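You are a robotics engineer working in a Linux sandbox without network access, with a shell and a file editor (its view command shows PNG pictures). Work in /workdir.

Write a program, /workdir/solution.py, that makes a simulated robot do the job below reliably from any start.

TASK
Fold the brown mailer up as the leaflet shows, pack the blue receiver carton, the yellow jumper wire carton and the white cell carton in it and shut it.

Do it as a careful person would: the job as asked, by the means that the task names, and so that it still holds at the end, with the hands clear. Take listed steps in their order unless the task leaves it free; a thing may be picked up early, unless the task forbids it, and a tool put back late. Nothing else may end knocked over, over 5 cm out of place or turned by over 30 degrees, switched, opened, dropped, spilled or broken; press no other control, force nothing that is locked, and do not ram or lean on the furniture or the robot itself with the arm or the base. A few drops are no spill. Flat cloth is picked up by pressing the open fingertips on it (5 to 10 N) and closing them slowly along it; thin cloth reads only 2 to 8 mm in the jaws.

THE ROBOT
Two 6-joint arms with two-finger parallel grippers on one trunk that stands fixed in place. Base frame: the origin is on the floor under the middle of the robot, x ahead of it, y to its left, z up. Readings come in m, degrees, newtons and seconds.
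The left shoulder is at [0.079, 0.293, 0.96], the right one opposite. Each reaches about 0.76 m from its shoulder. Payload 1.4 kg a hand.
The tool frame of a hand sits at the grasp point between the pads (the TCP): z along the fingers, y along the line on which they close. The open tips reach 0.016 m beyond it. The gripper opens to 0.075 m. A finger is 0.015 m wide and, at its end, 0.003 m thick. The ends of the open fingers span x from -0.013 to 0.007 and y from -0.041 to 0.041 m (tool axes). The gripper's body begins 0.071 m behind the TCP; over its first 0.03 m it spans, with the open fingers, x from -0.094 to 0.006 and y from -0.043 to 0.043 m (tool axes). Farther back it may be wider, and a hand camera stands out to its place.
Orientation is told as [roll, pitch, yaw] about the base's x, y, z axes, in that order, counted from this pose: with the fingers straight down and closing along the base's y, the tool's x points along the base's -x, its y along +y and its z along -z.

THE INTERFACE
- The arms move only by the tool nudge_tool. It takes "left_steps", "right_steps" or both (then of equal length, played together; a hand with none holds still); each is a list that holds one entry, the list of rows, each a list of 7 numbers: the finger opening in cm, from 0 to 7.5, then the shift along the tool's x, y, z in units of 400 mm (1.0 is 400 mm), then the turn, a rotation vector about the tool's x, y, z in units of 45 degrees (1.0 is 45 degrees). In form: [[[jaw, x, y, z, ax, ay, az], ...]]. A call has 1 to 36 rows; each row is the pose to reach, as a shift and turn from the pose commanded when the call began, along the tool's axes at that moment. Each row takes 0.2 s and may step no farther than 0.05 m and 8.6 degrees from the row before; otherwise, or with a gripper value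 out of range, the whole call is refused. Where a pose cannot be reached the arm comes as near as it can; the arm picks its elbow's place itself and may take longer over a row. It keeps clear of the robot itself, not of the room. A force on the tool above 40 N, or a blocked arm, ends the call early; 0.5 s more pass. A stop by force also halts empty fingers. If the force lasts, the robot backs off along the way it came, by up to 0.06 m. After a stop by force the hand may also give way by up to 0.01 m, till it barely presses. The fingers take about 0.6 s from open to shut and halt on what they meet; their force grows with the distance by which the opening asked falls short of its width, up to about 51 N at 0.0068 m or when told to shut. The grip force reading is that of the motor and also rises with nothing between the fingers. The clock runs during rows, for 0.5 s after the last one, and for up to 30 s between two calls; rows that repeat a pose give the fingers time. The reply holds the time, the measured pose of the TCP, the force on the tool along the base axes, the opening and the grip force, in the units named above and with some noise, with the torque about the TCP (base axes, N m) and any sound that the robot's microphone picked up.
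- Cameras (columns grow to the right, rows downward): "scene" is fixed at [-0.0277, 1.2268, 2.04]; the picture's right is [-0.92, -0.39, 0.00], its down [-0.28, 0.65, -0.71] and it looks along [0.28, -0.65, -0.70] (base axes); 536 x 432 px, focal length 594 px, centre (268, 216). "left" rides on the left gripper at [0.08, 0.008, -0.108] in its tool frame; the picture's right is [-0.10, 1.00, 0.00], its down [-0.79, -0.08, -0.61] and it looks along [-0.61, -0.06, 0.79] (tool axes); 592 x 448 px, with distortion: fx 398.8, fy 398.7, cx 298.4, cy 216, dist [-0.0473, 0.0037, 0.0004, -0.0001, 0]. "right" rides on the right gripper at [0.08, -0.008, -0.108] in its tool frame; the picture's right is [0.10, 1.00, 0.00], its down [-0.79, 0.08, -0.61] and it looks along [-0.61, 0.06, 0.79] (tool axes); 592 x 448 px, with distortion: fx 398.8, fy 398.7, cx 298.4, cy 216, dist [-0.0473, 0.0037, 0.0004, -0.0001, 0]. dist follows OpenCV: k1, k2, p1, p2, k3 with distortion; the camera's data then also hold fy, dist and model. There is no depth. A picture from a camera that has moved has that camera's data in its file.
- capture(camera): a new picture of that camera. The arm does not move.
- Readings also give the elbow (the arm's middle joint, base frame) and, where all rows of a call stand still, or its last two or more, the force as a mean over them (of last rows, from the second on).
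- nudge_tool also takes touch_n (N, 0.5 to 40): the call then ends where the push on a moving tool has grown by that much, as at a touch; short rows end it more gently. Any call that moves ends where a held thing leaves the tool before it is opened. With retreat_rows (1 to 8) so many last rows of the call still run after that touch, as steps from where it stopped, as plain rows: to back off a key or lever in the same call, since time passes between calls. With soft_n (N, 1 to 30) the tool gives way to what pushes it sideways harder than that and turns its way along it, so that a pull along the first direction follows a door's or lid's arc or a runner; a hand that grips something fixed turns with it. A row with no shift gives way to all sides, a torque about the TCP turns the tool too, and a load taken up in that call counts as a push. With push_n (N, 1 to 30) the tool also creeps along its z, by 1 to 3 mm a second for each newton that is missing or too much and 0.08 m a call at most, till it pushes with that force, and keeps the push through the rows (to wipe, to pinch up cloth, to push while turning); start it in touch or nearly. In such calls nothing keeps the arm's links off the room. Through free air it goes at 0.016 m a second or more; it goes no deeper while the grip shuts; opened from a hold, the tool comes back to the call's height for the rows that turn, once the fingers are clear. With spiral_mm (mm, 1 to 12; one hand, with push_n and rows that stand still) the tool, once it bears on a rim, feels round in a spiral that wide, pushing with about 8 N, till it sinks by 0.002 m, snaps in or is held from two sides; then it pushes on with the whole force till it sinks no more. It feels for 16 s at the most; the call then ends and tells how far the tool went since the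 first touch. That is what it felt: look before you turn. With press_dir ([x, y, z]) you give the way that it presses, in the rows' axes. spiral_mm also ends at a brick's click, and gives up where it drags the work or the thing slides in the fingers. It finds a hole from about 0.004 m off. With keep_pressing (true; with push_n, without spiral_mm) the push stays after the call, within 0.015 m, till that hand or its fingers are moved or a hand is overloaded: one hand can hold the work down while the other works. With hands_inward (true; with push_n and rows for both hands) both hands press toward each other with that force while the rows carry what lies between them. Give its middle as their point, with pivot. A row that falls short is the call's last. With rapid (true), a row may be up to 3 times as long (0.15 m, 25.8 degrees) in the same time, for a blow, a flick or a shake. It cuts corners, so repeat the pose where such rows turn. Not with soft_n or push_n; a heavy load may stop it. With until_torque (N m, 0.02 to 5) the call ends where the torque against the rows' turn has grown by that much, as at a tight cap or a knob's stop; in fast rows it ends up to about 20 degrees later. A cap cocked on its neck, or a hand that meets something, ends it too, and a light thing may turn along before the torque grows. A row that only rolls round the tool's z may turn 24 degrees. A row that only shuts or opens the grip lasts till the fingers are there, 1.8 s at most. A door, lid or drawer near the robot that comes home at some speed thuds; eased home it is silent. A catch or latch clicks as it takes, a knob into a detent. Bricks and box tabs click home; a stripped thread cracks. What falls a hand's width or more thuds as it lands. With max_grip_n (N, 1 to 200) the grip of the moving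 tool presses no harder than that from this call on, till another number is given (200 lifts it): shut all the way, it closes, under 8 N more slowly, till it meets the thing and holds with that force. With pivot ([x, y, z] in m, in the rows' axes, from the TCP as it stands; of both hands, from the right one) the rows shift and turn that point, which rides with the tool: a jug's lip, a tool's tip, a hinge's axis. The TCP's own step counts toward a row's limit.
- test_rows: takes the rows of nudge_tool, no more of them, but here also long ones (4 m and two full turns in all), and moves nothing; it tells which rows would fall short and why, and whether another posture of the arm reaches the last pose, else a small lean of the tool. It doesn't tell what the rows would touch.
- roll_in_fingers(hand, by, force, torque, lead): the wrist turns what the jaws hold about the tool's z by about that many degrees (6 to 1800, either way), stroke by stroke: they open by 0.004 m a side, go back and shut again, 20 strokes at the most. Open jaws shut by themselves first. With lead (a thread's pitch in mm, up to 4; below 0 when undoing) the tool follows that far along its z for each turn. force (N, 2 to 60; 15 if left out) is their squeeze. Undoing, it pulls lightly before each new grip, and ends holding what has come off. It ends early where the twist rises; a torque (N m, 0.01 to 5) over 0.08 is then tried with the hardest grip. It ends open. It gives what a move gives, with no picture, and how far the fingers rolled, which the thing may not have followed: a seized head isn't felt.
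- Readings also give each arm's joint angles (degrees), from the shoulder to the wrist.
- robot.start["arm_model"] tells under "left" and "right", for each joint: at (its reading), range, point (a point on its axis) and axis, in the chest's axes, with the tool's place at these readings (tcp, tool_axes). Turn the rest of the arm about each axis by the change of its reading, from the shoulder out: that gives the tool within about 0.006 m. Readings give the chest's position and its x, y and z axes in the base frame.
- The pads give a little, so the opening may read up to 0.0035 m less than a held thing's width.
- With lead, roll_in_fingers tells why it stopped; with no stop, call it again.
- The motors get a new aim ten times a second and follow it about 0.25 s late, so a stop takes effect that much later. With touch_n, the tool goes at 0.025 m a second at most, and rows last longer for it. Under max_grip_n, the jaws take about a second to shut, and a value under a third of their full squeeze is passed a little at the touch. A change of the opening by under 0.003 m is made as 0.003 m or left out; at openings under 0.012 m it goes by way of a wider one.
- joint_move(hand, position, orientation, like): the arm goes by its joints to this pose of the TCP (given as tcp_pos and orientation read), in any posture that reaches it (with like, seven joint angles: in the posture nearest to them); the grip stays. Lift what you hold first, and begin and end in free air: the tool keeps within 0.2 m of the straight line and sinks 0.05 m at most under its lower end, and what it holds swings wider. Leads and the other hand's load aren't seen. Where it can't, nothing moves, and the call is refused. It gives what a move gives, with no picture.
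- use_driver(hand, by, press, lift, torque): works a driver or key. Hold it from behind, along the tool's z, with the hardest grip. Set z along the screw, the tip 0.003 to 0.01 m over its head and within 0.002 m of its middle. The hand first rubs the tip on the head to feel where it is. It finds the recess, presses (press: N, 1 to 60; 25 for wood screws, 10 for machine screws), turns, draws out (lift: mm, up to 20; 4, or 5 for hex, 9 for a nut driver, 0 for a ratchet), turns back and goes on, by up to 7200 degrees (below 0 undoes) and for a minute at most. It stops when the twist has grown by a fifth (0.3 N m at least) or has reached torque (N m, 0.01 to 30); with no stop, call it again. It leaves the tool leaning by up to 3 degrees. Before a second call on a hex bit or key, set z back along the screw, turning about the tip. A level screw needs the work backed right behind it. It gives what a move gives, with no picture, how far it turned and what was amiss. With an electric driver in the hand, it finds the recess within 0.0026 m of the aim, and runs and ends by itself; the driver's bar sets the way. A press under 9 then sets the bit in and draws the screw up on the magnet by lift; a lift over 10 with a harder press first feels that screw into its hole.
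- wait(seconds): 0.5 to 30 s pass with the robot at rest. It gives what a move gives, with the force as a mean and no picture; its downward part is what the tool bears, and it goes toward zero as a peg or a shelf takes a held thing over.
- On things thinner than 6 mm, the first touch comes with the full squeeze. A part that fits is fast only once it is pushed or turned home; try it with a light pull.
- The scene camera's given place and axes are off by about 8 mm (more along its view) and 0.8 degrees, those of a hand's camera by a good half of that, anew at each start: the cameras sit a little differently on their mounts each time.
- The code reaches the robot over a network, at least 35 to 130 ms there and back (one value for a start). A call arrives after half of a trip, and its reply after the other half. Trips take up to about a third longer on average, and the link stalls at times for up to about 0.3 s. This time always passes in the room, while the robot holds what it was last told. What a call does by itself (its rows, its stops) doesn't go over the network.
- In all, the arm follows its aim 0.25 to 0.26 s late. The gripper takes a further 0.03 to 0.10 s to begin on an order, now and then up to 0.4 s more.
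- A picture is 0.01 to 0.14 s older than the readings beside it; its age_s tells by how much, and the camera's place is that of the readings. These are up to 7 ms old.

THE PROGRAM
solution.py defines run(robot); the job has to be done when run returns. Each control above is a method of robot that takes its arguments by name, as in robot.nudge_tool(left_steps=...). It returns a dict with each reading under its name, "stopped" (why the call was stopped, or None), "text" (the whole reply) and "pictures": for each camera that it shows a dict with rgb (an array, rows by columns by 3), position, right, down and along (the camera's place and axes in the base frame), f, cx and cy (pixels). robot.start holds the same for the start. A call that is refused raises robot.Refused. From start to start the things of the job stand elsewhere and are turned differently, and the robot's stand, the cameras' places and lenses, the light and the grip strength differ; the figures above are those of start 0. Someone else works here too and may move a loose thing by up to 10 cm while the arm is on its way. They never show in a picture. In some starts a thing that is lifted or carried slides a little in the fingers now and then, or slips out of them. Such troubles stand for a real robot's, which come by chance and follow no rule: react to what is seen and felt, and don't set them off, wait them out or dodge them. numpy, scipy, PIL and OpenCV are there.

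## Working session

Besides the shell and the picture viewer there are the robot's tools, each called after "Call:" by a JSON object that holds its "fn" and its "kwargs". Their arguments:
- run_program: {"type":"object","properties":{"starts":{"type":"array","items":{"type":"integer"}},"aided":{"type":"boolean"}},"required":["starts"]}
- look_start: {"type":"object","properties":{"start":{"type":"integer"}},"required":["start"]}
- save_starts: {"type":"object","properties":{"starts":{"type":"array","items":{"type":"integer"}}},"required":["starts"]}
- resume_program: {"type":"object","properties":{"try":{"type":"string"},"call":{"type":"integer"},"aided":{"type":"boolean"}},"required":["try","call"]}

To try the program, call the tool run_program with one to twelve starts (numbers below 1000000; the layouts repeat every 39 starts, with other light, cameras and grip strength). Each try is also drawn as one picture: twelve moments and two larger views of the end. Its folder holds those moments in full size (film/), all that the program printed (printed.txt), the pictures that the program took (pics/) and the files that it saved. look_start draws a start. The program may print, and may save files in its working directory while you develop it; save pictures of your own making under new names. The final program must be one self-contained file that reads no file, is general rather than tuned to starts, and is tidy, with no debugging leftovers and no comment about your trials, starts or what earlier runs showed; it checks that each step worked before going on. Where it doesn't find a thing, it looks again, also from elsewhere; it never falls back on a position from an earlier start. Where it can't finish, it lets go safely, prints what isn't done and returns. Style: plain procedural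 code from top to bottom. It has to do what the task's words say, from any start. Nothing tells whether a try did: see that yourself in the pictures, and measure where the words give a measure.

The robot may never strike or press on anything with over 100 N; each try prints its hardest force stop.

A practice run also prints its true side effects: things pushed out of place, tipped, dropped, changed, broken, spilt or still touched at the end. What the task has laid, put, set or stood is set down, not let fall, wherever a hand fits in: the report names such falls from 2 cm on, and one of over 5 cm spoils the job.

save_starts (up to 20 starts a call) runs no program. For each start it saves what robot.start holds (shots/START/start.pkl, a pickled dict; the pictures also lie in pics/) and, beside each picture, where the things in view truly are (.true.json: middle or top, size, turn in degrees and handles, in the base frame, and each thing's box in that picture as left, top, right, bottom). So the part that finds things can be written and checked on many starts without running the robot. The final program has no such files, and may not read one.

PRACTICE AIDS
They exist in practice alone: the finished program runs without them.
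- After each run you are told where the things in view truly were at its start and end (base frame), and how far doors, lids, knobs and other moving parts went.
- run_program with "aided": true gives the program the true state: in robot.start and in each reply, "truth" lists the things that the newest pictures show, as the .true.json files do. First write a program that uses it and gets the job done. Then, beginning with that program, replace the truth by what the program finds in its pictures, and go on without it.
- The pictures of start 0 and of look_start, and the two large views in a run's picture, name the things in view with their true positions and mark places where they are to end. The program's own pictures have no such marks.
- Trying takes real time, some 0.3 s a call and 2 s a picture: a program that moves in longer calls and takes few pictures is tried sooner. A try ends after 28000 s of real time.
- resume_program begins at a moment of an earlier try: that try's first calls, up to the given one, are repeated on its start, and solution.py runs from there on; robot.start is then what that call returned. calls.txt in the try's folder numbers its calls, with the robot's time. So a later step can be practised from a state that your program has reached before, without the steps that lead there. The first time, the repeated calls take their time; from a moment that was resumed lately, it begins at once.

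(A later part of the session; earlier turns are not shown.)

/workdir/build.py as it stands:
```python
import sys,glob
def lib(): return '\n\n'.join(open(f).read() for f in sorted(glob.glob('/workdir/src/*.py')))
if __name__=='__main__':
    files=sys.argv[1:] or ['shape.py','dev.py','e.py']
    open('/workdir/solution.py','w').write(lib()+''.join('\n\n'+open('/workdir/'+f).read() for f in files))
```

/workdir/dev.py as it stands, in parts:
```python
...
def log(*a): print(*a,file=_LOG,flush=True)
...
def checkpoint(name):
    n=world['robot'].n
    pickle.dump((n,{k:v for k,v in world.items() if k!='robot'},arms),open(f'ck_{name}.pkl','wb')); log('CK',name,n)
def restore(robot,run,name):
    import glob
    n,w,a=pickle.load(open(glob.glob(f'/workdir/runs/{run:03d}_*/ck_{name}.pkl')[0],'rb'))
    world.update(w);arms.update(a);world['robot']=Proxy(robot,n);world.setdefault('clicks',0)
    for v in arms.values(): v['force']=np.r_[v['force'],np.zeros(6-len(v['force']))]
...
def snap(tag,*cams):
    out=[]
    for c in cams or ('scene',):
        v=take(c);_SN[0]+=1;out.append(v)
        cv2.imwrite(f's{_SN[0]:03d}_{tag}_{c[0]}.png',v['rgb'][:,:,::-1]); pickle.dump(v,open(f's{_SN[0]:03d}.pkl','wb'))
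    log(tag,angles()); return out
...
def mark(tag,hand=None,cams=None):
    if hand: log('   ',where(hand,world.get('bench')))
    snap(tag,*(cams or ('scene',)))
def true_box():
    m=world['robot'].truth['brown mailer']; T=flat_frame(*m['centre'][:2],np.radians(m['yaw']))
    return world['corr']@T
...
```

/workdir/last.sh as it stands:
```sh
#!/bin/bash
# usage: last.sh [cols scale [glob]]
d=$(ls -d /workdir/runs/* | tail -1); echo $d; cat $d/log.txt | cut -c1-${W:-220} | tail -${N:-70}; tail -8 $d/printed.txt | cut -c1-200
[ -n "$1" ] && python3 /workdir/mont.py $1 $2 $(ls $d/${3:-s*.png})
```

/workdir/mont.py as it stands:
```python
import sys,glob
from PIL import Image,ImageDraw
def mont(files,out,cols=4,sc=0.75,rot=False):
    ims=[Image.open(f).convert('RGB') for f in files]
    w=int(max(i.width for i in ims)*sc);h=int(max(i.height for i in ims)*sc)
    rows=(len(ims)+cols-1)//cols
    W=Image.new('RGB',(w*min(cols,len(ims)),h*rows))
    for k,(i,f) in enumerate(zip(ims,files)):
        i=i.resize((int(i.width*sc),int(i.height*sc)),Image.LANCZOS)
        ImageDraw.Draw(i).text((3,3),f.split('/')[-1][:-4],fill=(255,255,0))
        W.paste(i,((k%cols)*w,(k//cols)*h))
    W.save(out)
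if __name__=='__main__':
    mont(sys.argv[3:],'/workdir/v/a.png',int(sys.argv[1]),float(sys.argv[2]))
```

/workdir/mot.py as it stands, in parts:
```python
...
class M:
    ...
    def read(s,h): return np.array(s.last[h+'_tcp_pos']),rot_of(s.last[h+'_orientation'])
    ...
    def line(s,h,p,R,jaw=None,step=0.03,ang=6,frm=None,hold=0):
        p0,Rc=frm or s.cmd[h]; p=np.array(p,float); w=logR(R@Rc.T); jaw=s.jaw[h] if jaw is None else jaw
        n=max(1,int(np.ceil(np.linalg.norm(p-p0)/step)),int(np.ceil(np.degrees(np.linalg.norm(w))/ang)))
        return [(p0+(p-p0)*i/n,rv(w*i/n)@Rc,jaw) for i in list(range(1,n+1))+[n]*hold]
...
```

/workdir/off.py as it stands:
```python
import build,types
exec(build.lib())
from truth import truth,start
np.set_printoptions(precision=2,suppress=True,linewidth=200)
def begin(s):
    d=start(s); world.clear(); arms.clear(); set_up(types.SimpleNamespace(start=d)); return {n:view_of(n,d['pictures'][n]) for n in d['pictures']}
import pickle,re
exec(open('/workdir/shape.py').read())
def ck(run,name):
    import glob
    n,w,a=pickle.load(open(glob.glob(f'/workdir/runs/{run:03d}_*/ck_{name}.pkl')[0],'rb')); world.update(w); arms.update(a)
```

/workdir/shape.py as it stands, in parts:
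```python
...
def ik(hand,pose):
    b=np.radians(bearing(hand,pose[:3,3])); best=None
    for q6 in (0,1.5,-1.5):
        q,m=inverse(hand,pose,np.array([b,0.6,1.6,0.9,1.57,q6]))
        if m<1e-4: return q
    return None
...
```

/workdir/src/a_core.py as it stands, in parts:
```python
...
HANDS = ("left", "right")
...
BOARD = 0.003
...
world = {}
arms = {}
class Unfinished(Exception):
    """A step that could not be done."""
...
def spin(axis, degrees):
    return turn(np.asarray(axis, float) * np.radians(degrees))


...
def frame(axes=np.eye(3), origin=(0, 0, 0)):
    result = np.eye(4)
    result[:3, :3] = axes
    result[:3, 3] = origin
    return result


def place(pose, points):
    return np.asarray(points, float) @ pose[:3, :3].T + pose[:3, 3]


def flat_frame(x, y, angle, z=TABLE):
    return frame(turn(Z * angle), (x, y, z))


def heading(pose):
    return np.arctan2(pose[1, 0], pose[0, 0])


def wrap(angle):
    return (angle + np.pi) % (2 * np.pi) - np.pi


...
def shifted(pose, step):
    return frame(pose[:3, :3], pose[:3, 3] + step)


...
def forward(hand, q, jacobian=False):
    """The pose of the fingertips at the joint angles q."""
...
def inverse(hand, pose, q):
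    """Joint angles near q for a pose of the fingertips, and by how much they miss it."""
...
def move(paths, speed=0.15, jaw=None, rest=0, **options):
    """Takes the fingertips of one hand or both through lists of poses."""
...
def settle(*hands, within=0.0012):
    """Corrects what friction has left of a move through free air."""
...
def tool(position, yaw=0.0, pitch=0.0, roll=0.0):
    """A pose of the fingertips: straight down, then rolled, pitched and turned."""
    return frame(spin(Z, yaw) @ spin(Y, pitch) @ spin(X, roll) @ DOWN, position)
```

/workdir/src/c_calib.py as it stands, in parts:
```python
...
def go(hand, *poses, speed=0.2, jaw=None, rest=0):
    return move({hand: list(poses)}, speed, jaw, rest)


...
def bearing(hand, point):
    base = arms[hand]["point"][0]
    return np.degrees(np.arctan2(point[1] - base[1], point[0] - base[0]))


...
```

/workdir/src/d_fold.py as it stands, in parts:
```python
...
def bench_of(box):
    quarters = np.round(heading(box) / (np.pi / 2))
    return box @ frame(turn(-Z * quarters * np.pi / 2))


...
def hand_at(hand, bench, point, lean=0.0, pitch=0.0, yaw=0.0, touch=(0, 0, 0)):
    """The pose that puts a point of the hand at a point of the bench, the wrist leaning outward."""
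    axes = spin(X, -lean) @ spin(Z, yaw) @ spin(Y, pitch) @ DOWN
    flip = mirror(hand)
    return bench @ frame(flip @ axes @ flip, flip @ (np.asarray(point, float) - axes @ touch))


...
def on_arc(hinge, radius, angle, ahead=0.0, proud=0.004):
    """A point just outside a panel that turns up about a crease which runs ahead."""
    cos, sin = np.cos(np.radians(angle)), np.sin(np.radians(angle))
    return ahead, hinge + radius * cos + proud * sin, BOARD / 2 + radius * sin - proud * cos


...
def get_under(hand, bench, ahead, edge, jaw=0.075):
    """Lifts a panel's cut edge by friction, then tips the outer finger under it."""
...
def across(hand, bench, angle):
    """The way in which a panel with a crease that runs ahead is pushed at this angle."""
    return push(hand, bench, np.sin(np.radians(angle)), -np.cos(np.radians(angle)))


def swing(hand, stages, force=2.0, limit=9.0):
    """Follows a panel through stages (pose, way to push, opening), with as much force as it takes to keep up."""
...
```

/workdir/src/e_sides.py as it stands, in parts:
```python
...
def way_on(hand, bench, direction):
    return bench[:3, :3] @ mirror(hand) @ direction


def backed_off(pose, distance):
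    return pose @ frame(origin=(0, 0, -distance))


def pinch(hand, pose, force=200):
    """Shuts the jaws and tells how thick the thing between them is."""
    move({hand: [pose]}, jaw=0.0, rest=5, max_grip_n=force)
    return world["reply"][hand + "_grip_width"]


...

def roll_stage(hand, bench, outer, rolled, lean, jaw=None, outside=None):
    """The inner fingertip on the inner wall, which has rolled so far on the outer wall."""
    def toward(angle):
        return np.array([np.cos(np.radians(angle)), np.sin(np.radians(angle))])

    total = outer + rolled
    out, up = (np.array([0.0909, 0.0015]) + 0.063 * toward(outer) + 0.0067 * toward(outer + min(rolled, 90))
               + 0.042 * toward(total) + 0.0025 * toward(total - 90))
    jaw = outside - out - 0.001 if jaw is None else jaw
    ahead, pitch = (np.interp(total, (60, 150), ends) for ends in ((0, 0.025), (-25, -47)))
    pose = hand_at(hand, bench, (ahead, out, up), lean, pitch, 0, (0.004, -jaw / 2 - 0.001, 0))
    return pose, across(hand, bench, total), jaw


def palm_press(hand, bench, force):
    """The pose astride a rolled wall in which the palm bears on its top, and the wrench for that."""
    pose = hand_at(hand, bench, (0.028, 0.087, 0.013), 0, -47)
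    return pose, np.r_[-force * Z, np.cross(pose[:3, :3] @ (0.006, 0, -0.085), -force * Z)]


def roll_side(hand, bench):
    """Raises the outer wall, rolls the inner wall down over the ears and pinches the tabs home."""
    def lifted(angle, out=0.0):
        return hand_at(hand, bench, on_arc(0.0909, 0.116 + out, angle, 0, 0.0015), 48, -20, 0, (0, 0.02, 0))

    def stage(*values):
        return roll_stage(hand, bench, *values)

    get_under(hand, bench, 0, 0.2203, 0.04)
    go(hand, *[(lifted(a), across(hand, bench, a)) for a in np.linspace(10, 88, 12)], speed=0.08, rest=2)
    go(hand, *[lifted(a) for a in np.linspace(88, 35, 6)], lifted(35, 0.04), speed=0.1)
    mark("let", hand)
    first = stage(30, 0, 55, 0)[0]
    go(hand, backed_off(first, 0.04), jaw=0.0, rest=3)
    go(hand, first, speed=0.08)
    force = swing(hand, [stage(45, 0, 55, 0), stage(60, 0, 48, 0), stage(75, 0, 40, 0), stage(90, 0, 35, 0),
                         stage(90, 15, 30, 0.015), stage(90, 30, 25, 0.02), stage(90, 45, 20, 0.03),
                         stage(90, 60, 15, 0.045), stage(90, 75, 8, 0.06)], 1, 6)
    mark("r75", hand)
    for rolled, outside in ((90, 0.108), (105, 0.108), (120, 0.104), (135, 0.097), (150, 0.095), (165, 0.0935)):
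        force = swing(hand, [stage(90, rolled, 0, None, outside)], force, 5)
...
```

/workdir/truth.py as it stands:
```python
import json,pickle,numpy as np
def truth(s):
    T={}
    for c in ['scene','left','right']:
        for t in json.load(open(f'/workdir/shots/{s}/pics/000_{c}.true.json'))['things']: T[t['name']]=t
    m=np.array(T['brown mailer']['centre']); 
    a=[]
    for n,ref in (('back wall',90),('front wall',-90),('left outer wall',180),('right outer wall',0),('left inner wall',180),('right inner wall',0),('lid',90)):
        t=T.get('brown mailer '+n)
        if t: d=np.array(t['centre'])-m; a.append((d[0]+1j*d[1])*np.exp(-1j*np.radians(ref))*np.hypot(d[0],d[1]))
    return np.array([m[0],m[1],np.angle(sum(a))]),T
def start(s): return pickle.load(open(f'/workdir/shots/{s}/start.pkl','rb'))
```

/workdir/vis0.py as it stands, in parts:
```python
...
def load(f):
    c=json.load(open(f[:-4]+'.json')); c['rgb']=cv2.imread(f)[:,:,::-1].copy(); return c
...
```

```bash
cd /workdir
python3 - <<'E'
import re
s=open('/workdir/src/e_sides.py').read()
a=s.index('def roll_stage'); 
s=s[:a]+'''def roll_stage(hand, bench, outer, rolled, lean, jaw=None, outside=None):
    """The inner fingertip on the inner wall, which has rolled so far on the outer wall."""
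    def toward(angle):
        return np.array([np.cos(np.radians(angle)), np.sin(np.radians(angle))])

    total = outer + rolled
    radius = np.interp(rolled, (100, 150), (0.042, 0.054))
    out, up = (np.array([0.0909, 0.0015]) + 0.063 * toward(outer) + 0.0067 * toward(outer + min(rolled, 90))
               + radius * toward(total) + 0.0025 * toward(total - 90))
    jaw = outside - out - 0.001 if jaw is None else jaw
    ahead, pitch = (np.interp(total, (60, 150), ends) for ends in ((0, 0.02), (-25, -44)))
    pose = hand_at(hand, bench, (ahead, out, up), lean, pitch, 0, (0.004, -jaw / 2 - 0.001, 0))
    return pose, across(hand, bench, min(total, 185)), jaw


def palm_press(hand, bench, force):
    """The pose astride a rolled wall in which the palm bears on its top, and the wrench for that."""
    pose = hand_at(hand, bench, (0.023, 0.087, 0.011), 0, -44)
    return pose, np.r_[-force * Z, np.cross(pose[:3, :3] @ (0.006, 0, -0.085), -force * Z)]


def roll_side(hand, bench):
    """Raises the outer wall, rolls the inner wall down over the ears and pinches the tabs home."""
    def lifted(angle, out=0.0):
        return hand_at(hand, bench, on_arc(0.0909, 0.116 + out, angle, 0, 0.0015), 48, -20, 0, (0, 0.02, 0))

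    def stage(*values):
        return roll_stage(hand, bench, *values)

    get_under(hand, bench, 0, 0.2203, 0.04)
    go(hand, *[(lifted(a), across(hand, bench, a)) for a in np.linspace(10, 88, 12)], speed=0.08, rest=2)
    go(hand, *[lifted(a) for a in np.linspace(88, 35, 6)], lifted(35, 0.04), speed=0.1)
    mark("let", hand)
    checkpoint("let")
    first = stage(30, 0, 55, 0)[0]
    go(hand, backed_off(first, 0.04), jaw=0.0, rest=3)
    go(hand, first, speed=0.08)
    force = swing(hand, [stage(45, 0, 55, 0), stage(60, 0, 48, 0), stage(75, 0, 40, 0), stage(90, 0, 35, 0),
                         stage(90, 15, 30, 0.015), stage(90, 30, 25, 0.02), stage(90, 45, 20, 0.03),
                         stage(90, 60, 15, 0.045), stage(90, 75, 8, 0.06)], 1, 6)
    mark("r75", hand)
    for rolled, outside in ((90, 0.108), (105, 0.108), (120, 0.104), (135, 0.097), (150, 0.095), (155, 0.095)):
        force = swing(hand, [stage(90, rolled, 0, None, outside)], force, 8)
        mark("r%d" % rolled, hand)
    checkpoint("r155")
    for jaw in (0.027, 0.02, 0.013):
        go(hand, (shifted(palm_press(hand, bench, 0)[0], way_on(hand, bench, (0, 0.004 - jaw / 2, 0))), -2 * Z), jaw=jaw, rest=2)
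        mark("j", hand); log(world["reply"][hand + "_grip_width"], world["reply"][hand + "_grip_force"])
    log(pinch(hand, palm_press(hand, bench, 0)), world["clicks"])
    mark("pinched", hand)
    log(pinch(hand, palm_press(hand, bench, 0), 4), world["clicks"])
    mark("light", hand)
    go(hand, palm_press(hand, bench, 15), rest=2)
    mark("palm", hand, ("scene", hand))
    log(pinch(hand, palm_press(hand, bench, 15)), world["clicks"])
    mark("pinched", hand)
'''
open('/workdir/src/e_sides.py','w').write(s)
E
cat > e.py <<'E'
def run(robot):
    restore(robot,45,'ears'); snap('x'); bench=world['bench']=bench_of(true_box())
    go('right',hand_at('right',bench,(0.0,0.2,0.1),20,-15))
    roll_side('right',bench); checkpoint('sides')
E
python3 build.py
```

```text
(no output)
```

Call:
{"fn": "resume_program", "kwargs": {"try": "045_start2", "call": 370, "aided": true}}

```text
start 2: the program ran to its end; ended at 686 s after 57 calls; force stops 0; side effects: spares box right side is still touched; spares box right inner is still touched; spares box left side is still touched; spares box left inner is still touched; spares box front is still touched; picture: runs/046_start2/film.png
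truly, at the start (base frame, m): brown mailer middle [0.432, 0.118, 0.741], turned -93.0 degrees; blue receiver carton middle [0.301, -0.089, 0.748], turned 82.0 degrees; brown mailer inside top [0.436, 0.118, 0.743], turned -93.0 degrees; yellow jumper wire carton middle [0.376, -0.183, 0.748], turned 23.0 degrees; white cell carton middle [0.542, -0.108, 0.749], turned 130.0 degrees; brown mailer front wall middle [0.347, 0.122, 0.741], turned to 0.0 degrees (shut 90.0, open 0.0); brown mailer right inner wall middle [0.423, -0.073, 0.741], turned to 0.0 degrees (shut 90.0, open 0.0); brown mailer left front ear middle [0.354, 0.233, 0.741], turned to -0.0 degrees (shut 90.0, open 0.0); brown mailer right front ear middle [0.343, 0.011, 0.741], turned to -0.0 degrees (shut 90.0, open 0.0); brown mailer right wall top middle [0.424, -0.039, 0.741], turned to 0.0 degrees (shut 90.0, open 0.0); brown mailer left outer wall middle [0.438, 0.24, 0.741], turned to -0.0 degrees (shut 90.0, open 0.0); brown mailer right outer wall middle [0.426, -0.004, 0.741], turned to -0.0 degrees (shut 90.0, open 0.0); brown mailer left wall top middle [0.44, 0.275, 0.741], turned to 0.0 degrees (shut 90.0, open 0.0); brown mailer back wall middle [0.518, 0.114, 0.741], turned to -0.0 degrees (shut 90.0, open 0.0); brown mailer left inner wall middle [0.442, 0.309, 0.741], turned to 0.0 degrees (shut 90.0, open 0.0); brown mailer right back ear middle [0.511, 0.003, 0.741], turned to 0.0 degrees (shut 90.0, open 0.0)
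truly, at the end (base frame, m): brown mailer middle [0.445, 0.127, 0.742], turned -89.0 degrees; blue receiver carton middle [0.301, -0.089, 0.748], turned 82.0 degrees; brown mailer inside top [0.449, 0.127, 0.744], turned -89.0 degrees; yellow jumper wire carton middle [0.376, -0.183, 0.748], turned 23.0 degrees; white cell carton middle [0.542, -0.108, 0.749], turned 130.0 degrees; brown mailer left outer wall middle [0.444, 0.218, 0.774], turned to 90.2 degrees (shut 90.0, open 0.0); brown mailer right outer wall middle [0.446, 0.036, 0.774], turned to 89.7 degrees (shut 90.0, open 0.0); brown mailer right inner wall middle [0.446, 0.042, 0.775], turned to 100.0 degrees (shut 90.0, open 0.0); brown mailer left front ear middle [0.412, 0.214, 0.773], turned to 89.8 degrees (shut 90.0, open 0.0); brown mailer right wall top middle [0.446, 0.039, 0.806], turned to 80.4 degrees (shut 90.0, open 0.0); brown mailer left wall top middle [0.443, 0.214, 0.806], turned to 80.4 degrees (shut 90.0, open 0.0); brown mailer right front ear middle [0.415, 0.039, 0.773], turned to 89.5 degrees (shut 90.0, open 0.0); brown mailer back wall middle [0.5, 0.128, 0.774], turned to 88.2 degrees (shut 90.0, open 0.0); brown mailer front wall middle [0.39, 0.126, 0.773], turned to 87.5 degrees (shut 90.0, open 0.0); brown mailer right lid wing middle [0.503, 0.025, 0.858], turned to 0.1 degrees (shut 90.0, open 0.0); brown mailer left lid wing middle [0.494, 0.229, 0.858], turned to 15.2 degrees (shut 90.0, open 0.0)
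truly, parts that move: brown mailer front wall turns from 90 (shut) to 0 (open) degrees: 0 at the start, 0 to 88.5 on the way, 87.5 at the end; brown mailer right inner wall turns from 90 (shut) to 0 (open) degrees: 0 at the start, 0 to 108.1 on the way, 100 at the end; brown mailer left front ear turns from 90 (shut) to 0 (open) degrees: -0 at the start, -0 to 89.8 on the way, 89.8 at the end; brown mailer right front ear turns from 90 (shut) to 0 (open) degrees: -0 at the start, -0.8 to 145.8 on the way, 89.5 at the end; brown mailer right wall top turns from 90 (shut) to 0 (open) degrees: 0 at the start, 0 to 80.4 on the way, 80.4 at the end; brown mailer left outer wall turns from 90 (shut) to 0 (open) degrees: -0 at the start, -0 to 90.3 on the way, 90.2 at the end; brown mailer right outer wall turns from 90 (shut) to 0 (open) degrees: -0 at the start, -0 to 90.4 on the way, 89.7 at the end; brown mailer left wall top turns from 90 (shut) to 0 (open) degrees: 0 at the start, 0 to 80.7 on the way, 80.4 at the end
```

```bash
cd /workdir && N=200 W=150 ./last.sh | grep -v '  f=' | tail -48
```

```text
/workdir/runs/046_start2
x bw=88 fw=88 lbe=90 lfe=90 liw=100 llwg=15 low=90 lwt=80 rbe=80 rfe=87 | [0.445, 0.125, 0.743] -90.0 t1
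    r at [  -7.8 -200.4    3.6] goal [  -7.7 -201.4    2.9] dq [ 1.7  2.5 -4.1  0.5 -3.8  2.1] F [-5.1, -5.2, 1.0]
touch bw=88 fw=88 lbe=90 lfe=90 liw=100 llwg=15 low=90 lwt=80 rbe=80 rfe=87 | [0.445, 0.125, 0.743] -90.0 t1
    r at [  -7.6 -200.1   12.8] goal [  -7.7 -200.4   18.9] dq [ 1.8 -0.7 -4.6  1.6 -3.6  2. ] F [-0.6, -3.6, -3.8]
up bw=88 fw=88 lbe=90 lfe=90 liw=100 llwg=15 low=90 lwt=80 rbe=80 rfe=87 row=3 | [0.445, 0.125, 0.743] -90.0 t1
    r at [  -4.5 -201.    27.7] goal [  -4.8 -192.5   30.5] dq [ 0.6  2.  -2.5  1.7 -1.4  0.2] F [-4.9, 0.1, 2.6]
under bw=88 fw=88 lbe=90 lfe=90 liw=100 llwg=15 low=90 lwt=80 rbe=80 rfe=87 row=6 | [0.445, 0.126, 0.743] -90.0 t1
    r at [   7.9 -210.6  113.8] goal [   0.  -206.2  104.6] dq [ 0.5 -0.1 -0.9  1.5 -0.8 -0.4] F [4.9, 1.5, -2.3]
let bw=88 fw=88 lbe=90 lfe=90 liw=100 llwg=15 low=90 lwt=80 rbe=82 rfe=88 riw=1 row=37 | [0.445, 0.126, 0.743] -90.0 t1
CK let 388
    r at [ 15.4 -74.8  74.5] goal [ 22.9 -75.6  78. ] dq [ 0.4  3.4 -3.1  3.8  1.6 -1.3] F [-5.1, -5.7, 2.6]
r75 bw=88 fw=88 lbe=90 lfe=90 liw=100 low=90 lwt=80 rbe=89 rfe=89 riw=11 row=89 | [0.445, 0.126, 0.742] -90.0 t1
    r at [ 15.5 -79.6  65.2] goal [ 22.9 -75.6  69.8] dq [ 0.2  3.6 -3.9  4.1  1.3 -0.9] F [-5.2, -6.7, 2.0]
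r90 bw=88 fw=88 lbe=90 lfe=90 liw=100 llwg=15 low=90 lwt=80 rbe=89 rfe=89 riw=10 row=86 | [0.445, 0.126, 0.742] -90.0 t1
    r at [ 18.7 -78.7  60.5] goal [ 22.9 -75.4  58.5] dq [ 0.2  3.7 -2.8  1.   1.  -0.8] F [-3.2, -5.0, 4.2]
r105 bw=88 fw=88 lbe=90 lfe=90 liw=100 llwg=15 low=90 lwt=80 rfe=89 riw=18 row=86 | [0.445, 0.126, 0.742] -90.0 t1
    r at [ 24.4 -71.7  52.8] goal [ 22.9 -73.7  46. ] dq [ 0.2  3.8 -2.6  2.8  0.7  0.3] F [-3.7, -3.4, 3.9]
r120 bw=88 fw=88 lbe=90 lfe=90 liw=100 llwg=15 low=90 lwt=80 rfe=89 riw=27 row=86 | [0.445, 0.126, 0.742] -90.0 t1
    r at [ 23.1 -72.6  34. ] goal [ 22.9 -72.4  33.4] dq [ 0.3  3.4 -2.3  3.   0.5  0.6] F [-1.6, -2.5, 3.3]
r135 bw=88 fw=88 lbe=90 lfe=90 liw=100 llwg=15 low=90 lwt=80 rfe=89 riw=27 row=89 | [0.445, 0.126, 0.742] -90.0 t1
    r at [ 25.3 -74.3  29. ] goal [ 22.9 -75.5  21.8] dq [-0.3  3.9 -1.6  2.2 -0.7 -0.9] F [0.0, 1.6, 4.8]
r150 bw=88 fw=88 lbe=90 lfe=90 liw=100 llwg=15 low=90 lwt=80 rfe=89 row=89 | [0.445, 0.126, 0.742] -90.0 t1
    r at [ 24.3 -76.   22.5] goal [ 22.9 -77.6  19.4] dq [-0.3  3.9 -2.   3.8 -1.  -0.8] F [0.4, 2.1, 3.1]
r155 bw=88 fw=88 lbe=90 lfe=90 liw=100 llwg=15 low=90 lwt=80 rfe=89 riw=54 row=89 | [0.445, 0.126, 0.742] -90.0 t1
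CK r155 412
    r at [ 24.  -78.6  18.3] goal [ 23.  -77.5  11. ] dq [ 0.   4.1 -2.2  1.5 -0.8 -0.5] F [-2.8, -2.3, 5.6]
j bw=88 fw=88 lbe=90 lfe=90 liw=100 llwg=15 low=90 lwt=80 rfe=89 riw=63 row=89 | [0.445, 0.126, 0.742] -90.0 t1
0.027 2.3
    r at [ 25.9 -79.7  20. ] goal [ 23. -81.  11.] dq [ 0.   1.2 -1.6  1.3 -0.9 -0.6] F [2.5, 4.4, 2.6]
j bw=88 fw=88 lbe=90 lfe=90 liw=100 llwg=15 low=90 lwt=80 rfe=90 riw=80 row=90 | [0.445, 0.127, 0.742] -89.0 t1
0.0225 15.6
    r at [ 26.3 -83.6  20.5] goal [ 23.  -84.5  11. ] dq [-0.1  1.3 -1.7  1.5 -1.2 -0.6] F [3.7, 5.0, 1.9]
j bw=88 fw=88 lbe=90 lfe=90 liw=100 llwg=15 low=90 lwt=80 rfe=90 riw=104 row=90 | [0.445, 0.127, 0.742] -89.0 t1
0.0138 8.3
0.0084 0
    r at [ 27.  -86.1  20.5] goal [ 23. -87.  11.] dq [-0.1  0.3 -1.5 -0.2 -0.9 -0.4] F [2.7, 5.1, -1.1]
pinched bw=88 fw=88 lbe=90 lfe=90 liw=100 llwg=15 low=90 lwt=80 rfe=90 riw=108 row=90 | [0.446, 0.127, 0.742] -89.0 t1
0.0093 0
    r at [ 27.  -86.1  20.5] goal [ 23. -87.  11.] dq [-0.1  0.3 -1.6 -0.1 -0.8 -0.2] F [2.0, 3.5, -1.1]
light bw=88 fw=88 lbe=90 lfe=90 liw=100 llwg=15 low=90 lwt=80 rfe=90 riw=108 row=90 | [0.446, 0.127, 0.742] -89.0 t1
  ! 423  heard: click, click
    r at [ 24.5 -86.   14.9] goal [ 23. -87.  11.] dq [-0.2  5.   0.1  6.9 -2.2 -0.1] F [0.1, 2.0, 8.5]
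palm bw=88 fw=88 lbe=90 lfe=90 liw=100 llwg=15 low=90 lwt=80 rfe=90 riw=100 row=90 rwt=80 | [0.445, 0.127, 0.742] -89.0 t1
0.0084 2
    r at [ 24.3 -86.2  14.6] goal [ 23. -87.  11.] dq [-0.2  5.   0.1  6.8 -2.1 -0.1] F [0.6, 2.5, 10.7]
pinched bw=88 fw=88 lbe=90 lfe=90 liw=100 llwg=15 low=90 lwt=80 rfe=90 riw=100 row=90 rwt=80 | [0.445, 0.127, 0.742] -89.0 t1
CK sides 427
```

```bash
cd /workdir
cat > o1.py <<'E'
from off import *
ck(46,'sides')
def margin(hand,q): return np.degrees(np.minimum(q-arms[hand]['range'][:,0],arms[hand]['range'][:,1]-q))
for bx,by in ((0.40,0.13),(0.44,0.13),(0.48,0.13)):
  bench=flat_frame(bx,by,0)
  for hand in HANDS:
    for gam in (0,30,45,60,75,90):
      for flip in (0,1):
        res=[];q=None
        u=np.interp(gam,(0,90),(0.03,0.05))
        P0=hand_at(hand,bench,(0.057,u,0.192),0,-gam,-90)
        if flip: P0=P0@frame(spin(Z,180))
        c=place(bench,(0.057,0,0.1695))
        for tau in range(0,121,10):
            R=frame(spin(Y,-tau)); P=frame(origin=c)@R@frame(origin=-c)@P0
            if q is None: q=ik(hand,P); m=0
            else: q,m=inverse(hand,P,q)
            if q is None or m>1e-4: break
            mm=margin(hand,q); res.append((tau,mm.min(),mm.argmin()+1))
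        if res: print(bx,hand,gam,flip,'to',res[-1][0],'min margin to 90: %.0f J%d'%min((r[1],r[2]) for r in res if r[0]<=90))
E
python3 o1.py
```

```text
0.4 left 0 0 to 80 min margin to 90: 6 J4
0.4 left 0 1 to 80 min margin to 90: 4 J4
0.4 left 30 0 to 70 min margin to 90: 12 J3
0.4 left 30 1 to 80 min margin to 90: 2 J4
0.4 left 45 0 to 70 min margin to 90: 13 J3
0.4 left 45 1 to 80 min margin to 90: 9 J4
0.4 left 60 0 to 80 min margin to 90: 4 J4
0.4 left 60 1 to 80 min margin to 90: 18 J4
0.4 left 75 0 to 30 min margin to 90: 0 J6
0.4 left 75 1 to 90 min margin to 90: 3 J5
0.4 right 45 0 to 90 min margin to 90: 3 J4
0.4 right 60 0 to 90 min margin to 90: 1 J4
0.4 right 75 0 to 90 min margin to 90: 3 J4
0.4 right 90 0 to 110 min margin to 90: 7 J4
0.44 left 0 1 to 80 min margin to 90: 4 J4
0.44 left 30 0 to 80 min margin to 90: 5 J4
0.44 left 30 1 to 80 min margin to 90: 9 J4
0.44 left 45 0 to 80 min margin to 90: 6 J4
0.44 left 45 1 to 80 min margin to 90: 15 J4
0.44 left 60 0 to 80 min margin to 90: 11 J4
0.44 left 60 1 to 90 min margin to 90: 4 J4
0.44 left 75 0 to 80 min margin to 90: 3 J4
0.44 left 75 1 to 90 min margin to 90: 4 J5
0.44 right 45 0 to 90 min margin to 90: 8 J4
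0.44 right 60 0 to 90 min margin to 90: 7 J4
0.44 right 75 0 to 100 min margin to 90: 9 J4
0.44 right 90 0 to 110 min margin to 90: 14 J4
0.48 left 30 0 to 80 min margin to 90: 0 J4
0.48 left 30 1 to 80 min margin to 90: 9 J4
0.48 left 45 0 to 80 min margin to 90: 7 J4
0.48 left 45 1 to 90 min margin to 90: 3 J4
0.48 left 60 0 to 80 min margin to 90: 7 J4
0.48 left 60 1 to 90 min margin to 90: 10 J4
0.48 right 60 0 to 100 min margin to 90: 12 J4
0.48 right 75 0 to 110 min margin to 90: 15 J4
0.48 right 90 0 to 110 min margin to 90: 20 J4
```

```bash
cd /workdir && cat truth.py; python3 - <<'E'
import json,glob,numpy as np
rows=[]
for s in range(39):
    T={}
    for f in glob.glob(f'/workdir/shots/{s}/pics/*.true.json'):
        d=json.load(open(f)); d=d if isinstance(d,list) else d.get('things',d)
        for t in d: T[t['name']]=t
    if s==2: print([ {k:v for k,v in t.items() if k!='box'} for n,t in T.items() if 'carton' in n])
    m=T['brown mailer']; out=f"{s:2d} M {m['centre'][0]:.2f} {m['centre'][1]:5.2f} {m['yaw']:5.0f} |"
    for n in ('blue receiver carton','yellow jumper wire carton','white cell carton'):
        if n not in T: out+=' '*26+'|'; continue
        t=T[n]; x,y=t['centre'][:2]; b=np.degrees(np.arctan2(y+0.3,x-0.06)); rel=(t['yaw']+90-b+90)%180-90
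        out+=f" {x:.2f} {y:5.2f} r{np.hypot(x-0.06,y+0.3):.2f} {rel:4.0f} |"
    print(out)
E
```

```text
import json,pickle,numpy as np
def truth(s):
    T={}
    for c in ['scene','left','right']:
        for t in json.load(open(f'/workdir/shots/{s}/pics/000_{c}.true.json'))['things']: T[t['name']]=t
    m=np.array(T['brown mailer']['centre']); 
    a=[]
    for n,ref in (('back wall',90),('front wall',-90),('left outer wall',180),('right outer wall',0),('left inner wall',180),('right inner wall',0),('lid',90)):
        t=T.get('brown mailer '+n)
        if t: d=np.array(t['centre'])-m; a.append((d[0]+1j*d[1])*np.exp(-1j*np.radians(ref))*np.hypot(d[0],d[1]))
    return np.array([m[0],m[1],np.angle(sum(a))]),T
def start(s): return pickle.load(open(f'/workdir/shots/{s}/start.pkl','rb'))
 0 M 0.35  0.17   -72 | 0.53 -0.09 r0.51   49 | 0.26 -0.09 r0.29  -11 | 0.42 -0.16 r0.38  -49 |
 1 M 0.48  0.16  -154 | 0.35 -0.12 r0.34  -57 | 0.32 -0.05 r0.36  -43 | 0.68 -0.14 r0.64  -87 |
[{'name': 'blue receiver carton', 'centre': [0.301, -0.089, 0.748], 'size': [0.042, 0.062, 0.017], 'yaw': 82.0, 'tilt': 0, 'foot_top_z': [0.74, 0.757]}, {'name': 'yellow jumper wire carton', 'centre': [0.376, -0.183, 0.748], 'size': [0.038, 0.07, 0.016], 'yaw': 23.0, 'tilt': 0, 'foot_top_z': [0.74, 0.756]}, {'name': 'white cell carton', 'centre': [0.542, -0.108, 0.749], 'size': [0.036, 0.05, 0.018], 'yaw': 130.0, 'tilt': 0, 'foot_top_z': [0.74, 0.758]}]
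 2 M 0.43  0.12   -93 | 0.30 -0.09 r0.32  -49 | 0.38 -0.18 r0.34  -87 | 0.54 -0.11 r0.52   18 |
 3 M 0.36  0.19  -123 | 0.28 -0.14 r0.28   43 | 0.60 -0.13 r0.57   -1 | 0.42 -0.14 r0.39   67 |
 4 M 0.45  0.17  -142 | 0.34 -0.15 r0.31   89 | 0.43 -0.14 r0.40  -66 | 0.55 -0.13 r0.52  -21 |
 5 M 0.43 -0.05    15 | 0.33 -0.24 r0.27  -33 | 0.59 -0.24 r0.53  -33 | 0.49 -0.21 r0.44    9 |
 6 M 0.43  0.15   -60 | 0.70 -0.06 r0.68   21 | 0.39 -0.08 r0.40   77 | 0.67 -0.16 r0.63  -89 |
 7 M 0.40  0.17  -115 | 0.38 -0.08 r0.39   22 | 0.47 -0.12 r0.44  -80 | 0.62 -0.13 r0.58  -41 |
 8 M 0.33  0.10   -52 | 0.20 -0.08 r0.26   15 | 0.32 -0.12 r0.31  -40 | 0.55 -0.08 r0.54  -44 |
 9 M 0.34  0.13    12 | 0.29 -0.13 r0.29  -28 | 0.46 -0.07 r0.46   89 | 0.36 -0.04 r0.40  -52 |
10 M 0.39  0.18  -100 | 0.35 -0.12 r0.34   57 | 0.64 -0.12 r0.61  -60 | 0.49 -0.14 r0.46  -75 |
11 M 0.33  0.25   -75 | 0.24 -0.09 r0.28  -45 | 0.43 -0.09 r0.43  -74 | 0.34 -0.12 r0.33   22 |
12 M 0.46  0.08   -66 | 0.47 -0.20 r0.42   14 | 0.62 -0.14 r0.59  -29 | 0.74 -0.04 r0.73  -23 |
13 M 0.43  0.11  -101 | 0.31 -0.25 r0.26    4 | 0.40 -0.19 r0.36   39 | 0.53 -0.15 r0.50   -8 |
14 M 0.46  0.13   -64 | 0.37 -0.07 r0.38  -67 | 0.38 -0.16 r0.35  -59 | 0.51 -0.15 r0.47  -58 |
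15 M 0.42  0.10  -114 | 0.51 -0.24 r0.45   16 | 0.36 -0.24 r0.31   32 | 0.45 -0.16 r0.42   67 |
16 M 0.45  0.10   -12 | 0.43 -0.11 r0.42  -87 | 0.55 -0.15 r0.51  -89 | 0.30 -0.06 r0.34    8 |
17 M 0.37  0.09   -28 | 0.31 -0.11 r0.31   69 | 0.63 -0.10 r0.61   65 | 0.51 -0.10 r0.49   41 |
18 M 0.50  0.18   177 | 0.29 -0.18 r0.26  -70 | 0.35 -0.08 r0.36   -6 | 0.58 -0.16 r0.54   14 |
19 M 0.43  0.14   -40 | 0.40 -0.06 r0.42   20 | 0.74 -0.16 r0.70   24 | 0.55 -0.13 r0.52  -74 |
20 M 0.45  0.19   -66 | 0.44 -0.07 r0.45  -69 | 0.57 -0.12 r0.54  -80 | 0.71 -0.03 r0.71    0 |
21 M 0.41  0.15  -102 | 0.48 -0.08 r0.47   54 | 0.60 -0.15 r0.56   84 | 0.69 -0.03 r0.69   33 |
22 M 0.38  0.18   -97 | 0.59 -0.07 r0.58   54 | 0.33 -0.19 r0.29   23 | 0.52 -0.10 r0.50   35 |
23 M 0.33  0.17  -124 | 0.28 -0.10 r0.30   80 | 0.59 -0.09 r0.57  -55 | 0.40 -0.13 r0.38    8 |
24 M 0.40  0.08  -102 | 0.35 -0.18 r0.31   -7 | 0.49 -0.16 r0.46   41 | 0.59 -0.13 r0.56  -61 |
25 M 0.31  0.20   -85 | 0.21 -0.04 r0.30  -80 | 0.47 -0.10 r0.45   -2 | 0.33 -0.09 r0.34   53 |
26 M 0.36  0.18   -62 | 0.55 -0.14 r0.51  -16 | 0.33 -0.04 r0.38  -34 | 0.40 -0.12 r0.38  -14 |
27 M 0.39  0.11  -105 | 0.31 -0.19 r0.27   25 | 0.62 -0.18 r0.57   38 | 0.51 -0.13 r0.48  -54 |
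28 M 0.48  0.23    14 | 0.29 -0.17 r0.26  -78 | 0.59 -0.07 r0.58   74 | 0.53 -0.06 r0.53   79 |
29 M 0.44  0.20   136 | 0.33 -0.18 r0.29   -5 | 0.41 -0.10 r0.40   65 | 0.53 -0.06 r0.52  -88 |
30 M 0.41  0.07    24 | 0.53 -0.20 r0.48   21 | 0.37 -0.20 r0.33  -38 | 0.52 -0.11 r0.50  -73 |
31 M 0.43  0.21    35 | 0.32 -0.03 r0.37  -43 | 0.40 -0.12 r0.38   12 | 0.49 -0.12 r0.46   70 |
32 M 0.35  0.19  -117 | 0.38 -0.14 r0.35   -2 | 0.53 -0.14 r0.50  -63 | 0.59 -0.05 r0.59    9 |
33 M 0.39  0.10   -27 | 0.32 -0.15 r0.30  -66 | 0.47 -0.13 r0.45   75 | 0.63 -0.10 r0.61   57 |
34 M 0.46  0.27   -42 | 0.49 -0.10 r0.48  -43 | 0.51  0.05 r0.57   65 | 0.30 -0.10 r0.31  -53 |
35 M 0.35  0.15  -116 | 0.46 -0.10 r0.45  -33 | 0.32 -0.10 r0.33  -55 | 0.31 -0.17 r0.29   -9 |
36 M 0.43  0.18   -17 | 0.52 -0.03 r0.53  -70 | 0.32 -0.01 r0.39   16 | 0.38 -0.20 r0.34   29 |
37 M 0.54  0.15    36 | 0.43 -0.18 r0.39  -22 | 0.36 -0.09 r0.37  -44 | 0.57 -0.07 r0.56  -40 |
38 M 0.36  0.26  -134 | 0.34 -0.15 r0.32   55 | 0.42 -0.12 r0.40  -59 | 0.44 -0.03 r0.47   87 |
```

```bash
cd /workdir && python3 - <<'E'
s=open('/workdir/src/a_core.py').read()
s+='''

def solve(hand, pose, margin=3.0):
    """Joint angles for a pose that keep clear of the joints' limits, or None."""
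    low, high = arms[hand]["range"].T
    for twist in (0.0, 1.5, -1.5):
        q, miss = inverse(hand, pose, np.array([np.radians(bearing(hand, pose[:3, 3])), 0.6, 1.6, 0.9, 1.57, twist]))
        if miss < 1e-4 and np.minimum(q - low, high - q).min() > np.radians(margin):
            return q
    return None


def travel(hand, pose, jaw=None, speed=0.25, rest=0):
    """Goes to a pose by turning each joint evenly, and no lower than the straight line."""
    begin, end = arms[hand]["q"], solve(hand, pose, 0.5)
    if end is None:
        raise Unfinished("a place is out of the arm's reach")
    shares = np.linspace(0, 1, 2 + int(np.abs(end - begin).max() / 0.2))[1:]
    poses = [forward(hand, begin + (end - begin) * share) for share in shares]
    for stop, share in zip(poses, shares):
        stop[2, 3] = max(stop[2, 3], arms[hand]["goal"][2, 3] * (1 - share) + pose[2, 3] * share)
    return go(hand, *poses, speed=speed, jaw=jaw, rest=rest)
'''
open('/workdir/src/a_core.py','w').write(s)
E
cat > src/f_pack.py <<'E'
# ----------------------------------------------------------------- packing
# A carton's frame stands on the table under its middle, with x along its length.

CARTONS = {"blue": (0.062, 0.042, 0.017), "yellow": (0.070, 0.038, 0.016), "white": (0.050, 0.036, 0.018)}


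def carton_grip(pitch=-30.0):
    return tool((0.002, 0, 0.007), 0, pitch)


def pick(name, carton, grip):
    jaw = CARTONS[name][1] + 0.022
    pose = carton @ grip
    travel("right", shifted(pose, 0.09 * Z), jaw)
    go("right", shifted(pose, 0.025 * Z), rest=1)
    settle("right")
    go("right", pose, speed=0.06, rest=1)
    settle("right")
    width = pinch("right", pose, 20)
    go("right", shifted(pose, 0.09 * Z), speed=0.12)
    return width


def set_down(name, carton, grip, high=0.09):
    pose = carton @ grip
    travel("right", shifted(pose, high * Z), speed=0.2, rest=1)
    settle("right")
    go("right", shifted(pose, 0.012 * Z), speed=0.08, rest=1)
    settle("right")
    go("right", (pose, -2.5 * Z), speed=0.03, rest=2)
    mark("down", "right", ("scene",))
    go("right", pose, jaw=CARTONS[name][1] + 0.006, rest=3)
    go("right", shifted(pose, high * Z), speed=0.1)


def spread(bench):
    pose = bench @ tool((0.003, 0, BOARD + 0.006), 0, -30)
    go("right", shifted(pose, 0.09 * Z), jaw=0.0, rest=1)
    go("right", shifted(pose, 0.025 * Z), speed=0.1, rest=1)
    settle("right")
    go("right", pose, speed=0.05, rest=1)
    for jaw in np.linspace(0.012, 0.046, 5):
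        go("right", pose, jaw=jaw, rest=1)
    go("right", pose, jaw=0.035, rest=1)
    go("right", shifted(pose, 0.09 * Z), speed=0.1)
E
cat >> dev.py <<'E'
def true_carton(name):
    t=[v for k,v in world['robot'].truth.items() if k.startswith(name)][0]
    return world['corr']@flat_frame(*t['centre'][:2],np.radians(t['yaw']+90))
def cartons():
    B=np.linalg.inv(bench_of(true_box()))
    for n in CARTONS:
        t=[v for k,v in world['robot'].truth.items() if k.startswith(n)][0]; c=B@true_carton(n)
        log('   ',n,np.round(c[:2,3]*1000),round(np.degrees(heading(c))),t['centre'][2],t['tilt'],'age',world['robot'].n-t['n'])
E
cat > e.py <<'E'
def run(robot):
    restore(robot,46,'sides')
    P={h:arms[h]['goal'] for h in HANDS}
    move({h:[P[h]] for h in HANDS},jaw=0.03,rest=3)
    move({h:[backed_off(P[h],0.09)] for h in HANDS},speed=0.1)
    travel('left',tool((0.33,0.36,0.90),0,-20)); travel('right',tool((0.3,-0.25,0.90),0,-20))
    snap('x'); bench=world['bench']=bench_of(true_box()); checkpoint('folded')
    for name,u in (('blue',0.03),('yellow',-0.03),('white',0)):
        if name=='white': spread(bench); snap('spread','right'); cartons()
        c=true_carton(name); g=carton_grip()
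        opts=[c@flat_frame(0,0,a,0) for a in (0,np.pi)]
        opts=[o for o in opts if solve('right',o@g) is not None and solve('right',shifted(o@g,0.09*Z)) is not None]
        c=min(opts,key=lambda o:abs(wrap(heading(o)-0.3))); log(name,heading(c))
        log(pick(name,c,g)); snap('held','right')
        set_down(name,bench@flat_frame(0.003,u,0,BOARD),g); snap('put','right'); cartons()
    travel('right',tool((0.3,-0.25,0.90),0,-20)); snap('x'); checkpoint('packed')
E
python3 build.py
```

```text
(no output)
```

Call:
{"fn": "resume_program", "kwargs": {"try": "046_start2", "call": 427, "aided": true}}

```text
start 2: the program crashed; ended at 699 s after 8 calls; force stops 0; side effects: none; picture: runs/047_start2/film.png
truly, at the start (base frame, m): brown mailer middle [0.432, 0.118, 0.741], turned -93.0 degrees; blue receiver carton middle [0.301, -0.089, 0.748], turned 82.0 degrees; brown mailer inside top [0.436, 0.118, 0.743], turned -93.0 degrees; yellow jumper wire carton middle [0.376, -0.183, 0.748], turned 23.0 degrees; white cell carton middle [0.542, -0.108, 0.749], turned 130.0 degrees; brown mailer front wall middle [0.347, 0.122, 0.741], turned to 0.0 degrees (shut 90.0, open 0.0); brown mailer right inner wall middle [0.423, -0.073, 0.741], turned to 0.0 degrees (shut 90.0, open 0.0); brown mailer left front ear middle [0.354, 0.233, 0.741], turned to -0.0 degrees (shut 90.0, open 0.0); brown mailer right front ear middle [0.343, 0.011, 0.741], turned to -0.0 degrees (shut 90.0, open 0.0); brown mailer right wall top middle [0.424, -0.039, 0.741], turned to 0.0 degrees (shut 90.0, open 0.0); brown mailer left outer wall middle [0.438, 0.24, 0.741], turned to -0.0 degrees (shut 90.0, open 0.0); brown mailer right outer wall middle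 [0.426, -0.004, 0.741], turned to -0.0 degrees (shut 90.0, open 0.0); brown mailer left wall top middle [0.44, 0.275, 0.741], turned to 0.0 degrees (shut 90.0, open 0.0); brown mailer back wall middle [0.518, 0.114, 0.741], turned to -0.0 degrees (shut 90.0, open 0.0); brown mailer left inner wall middle [0.442, 0.309, 0.741], turned to 0.0 degrees (shut 90.0, open 0.0); brown mailer right back ear middle [0.511, 0.003, 0.741], turned to 0.0 degrees (shut 90.0, open 0.0)
truly, at the end (base frame, m): brown mailer middle [0.444, 0.12, 0.741], turned -89.0 degrees; blue receiver carton middle [0.301, -0.089, 0.748], turned 82.0 degrees; yellow jumper wire carton middle [0.376, -0.183, 0.748], turned 23.0 degrees; white cell carton middle [0.542, -0.108, 0.749], turned 130.0 degrees; brown mailer right front ear middle [0.415, 0.032, 0.772], turned to 89.5 degrees (shut 90.0, open 0.0); brown mailer right wall top middle [0.446, 0.033, 0.805], turned to 81.9 degrees (shut 90.0, open 0.0); brown mailer right outer wall middle [0.446, 0.029, 0.773], turned to 89.6 degrees (shut 90.0, open 0.0); brown mailer right inner wall middle [0.446, 0.037, 0.774], turned to 97.3 degrees (shut 90.0, open 0.0); brown mailer left lid wing middle [0.492, 0.223, 0.857], turned to 15.2 degrees (shut 90.0, open 0.0); brown mailer left wall top middle [0.443, 0.208, 0.805], turned to 79.1 degrees (shut 90.0, open 0.0); brown mailer left front ear middle [0.412, 0.207, 0.772], turned to 89.5 degrees (shut 90.0, open 0.0); brown mailer front wall middle [0.39, 0.119, 0.773], turned to 89.1 degrees (shut 90.0, open 0.0); brown mailer left outer wall middle [0.443, 0.211, 0.773], turned to 89.6 degrees (shut 90.0, open 0.0); brown mailer right lid wing middle [0.502, 0.019, 0.857], turned to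 0.1 degrees (shut 90.0, open 0.0); brown mailer tuck flap middle [0.501, 0.121, 0.937], turned to 1.2 degrees (shut 90.0, open 0.0); brown mailer lid middle [0.5, 0.121, 0.857], turned to 0.3 degrees (shut 90.0, open 0.0)
truly, parts that move: brown mailer front wall turns from 90 (shut) to 0 (open) degrees: 0 at the start, 0 to 89.1 on the way, 89.1 at the end; brown mailer right inner wall turns from 90 (shut) to 0 (open) degrees: 0 at the start, -0.1 to 108.1 on the way, 97.3 at the end; brown mailer left front ear turns from 90 (shut) to 0 (open) degrees: -0 at the start, -0 to 89.8 on the way, 89.5 at the end; brown mailer right front ear turns from 90 (shut) to 0 (open) degrees: -0 at the start, -0 to 90 on the way, 89.5 at the end; brown mailer right wall top turns from 90 (shut) to 0 (open) degrees: 0 at the start, -0.1 to 98.2 on the way, 81.9 at the end; brown mailer left outer wall turns from 90 (shut) to 0 (open) degrees: -0 at the start, -0 to 90.3 on the way, 89.6 at the end; brown mailer right outer wall turns from 90 (shut) to 0 (open) degrees: -0 at the start, -0 to 90.4 on the way, 89.6 at the end; brown mailer left wall top turns from 90 (shut) to 0 (open) degrees: 0 at the start, 0 to 80.5 on the way, 79.1 at the end
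Traceback (most recent call last):
  File "solution.py", line 1093, in run
    log(pick(name,c,g)); snap('held','right')
        ~~~~^^^^^^^^^^
  File "solution.py", line 887, in pick
    go("right", shifted(pose, 0.025 * Z), rest=1)
    ~~^^^^^^^^^^^^^^^^^^^^^^^^^^^^^^^^^^^^^^^^^^^
  File "solution.py", line 576, in go
    return move({hand: list(poses)}, speed, jaw, rest)
  File "solution.py", line 1060, in move
    if not ok and not o: raise Unfinished('stopped')
                         ^^^^^^^^^^^^^^^^^^^^^^^^^^^
<run_path>.Unfinished: stopped
```

```bash
cd /workdir && N=200 W=170 ./last.sh 4 0.6 's*_r.png' | grep -v '  f=' | tail -48
```

```text
/workdir/runs/047_start2
x bw=89 fw=89 lbe=90 lfe=90 liw=100 llwg=15 low=90 lwt=79 rbe=90 rfe=90 riw=97 row=90 rwt=82 tf=1 | [0.444, 0.12, 0.741] -89.0 t0
CK folded 432
blue -0.11700274328887254
  ! 434  right hand out of reach, approached as far as the arm can: row 2 (row 2: the arm would meet the robot's body; short by 0.029 m and 0.0 degrees)
    go("right", shifted(pose, 0.025 * Z), rest=1)
    ~~^^^^^^^^^^^^^^^^^^^^^^^^^^^^^^^^^^^^^^^^^^^
  File "solution.py", line 576, in go
    return move({hand: list(poses)}, speed, jaw, rest)
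  File "solution.py", line 1060, in move
    if not ok and not o: raise Unfinished('stopped')
                         ^^^^^^^^^^^^^^^^^^^^^^^^^^^
<run_path>.Unfinished: stoppedls: cannot access '/workdir/runs/047_start2/s*_r.png': No such file or directory
Traceback (most recent call last):
  File "/workdir/mont.py", line 14, in <module>
    mont(sys.argv[3:],'/workdir/v/a.png',int(sys.argv[1]),float(sys.argv[2]))
    ~~~~^^^^^^^^^^^^^^^^^^^^^^^^^^^^^^^^^^^^^^^^^^^^^^^^^^^^^^^^^^^^^^^^^^^^^
  File "/workdir/mont.py", line 5, in mont
    w=int(max(i.width for i in ims)*sc);h=int(max(i.height for i in ims)*sc)
          ~~~^^^^^^^^^^^^^^^^^^^^^^
ValueError: max() iterable argument is empty
```

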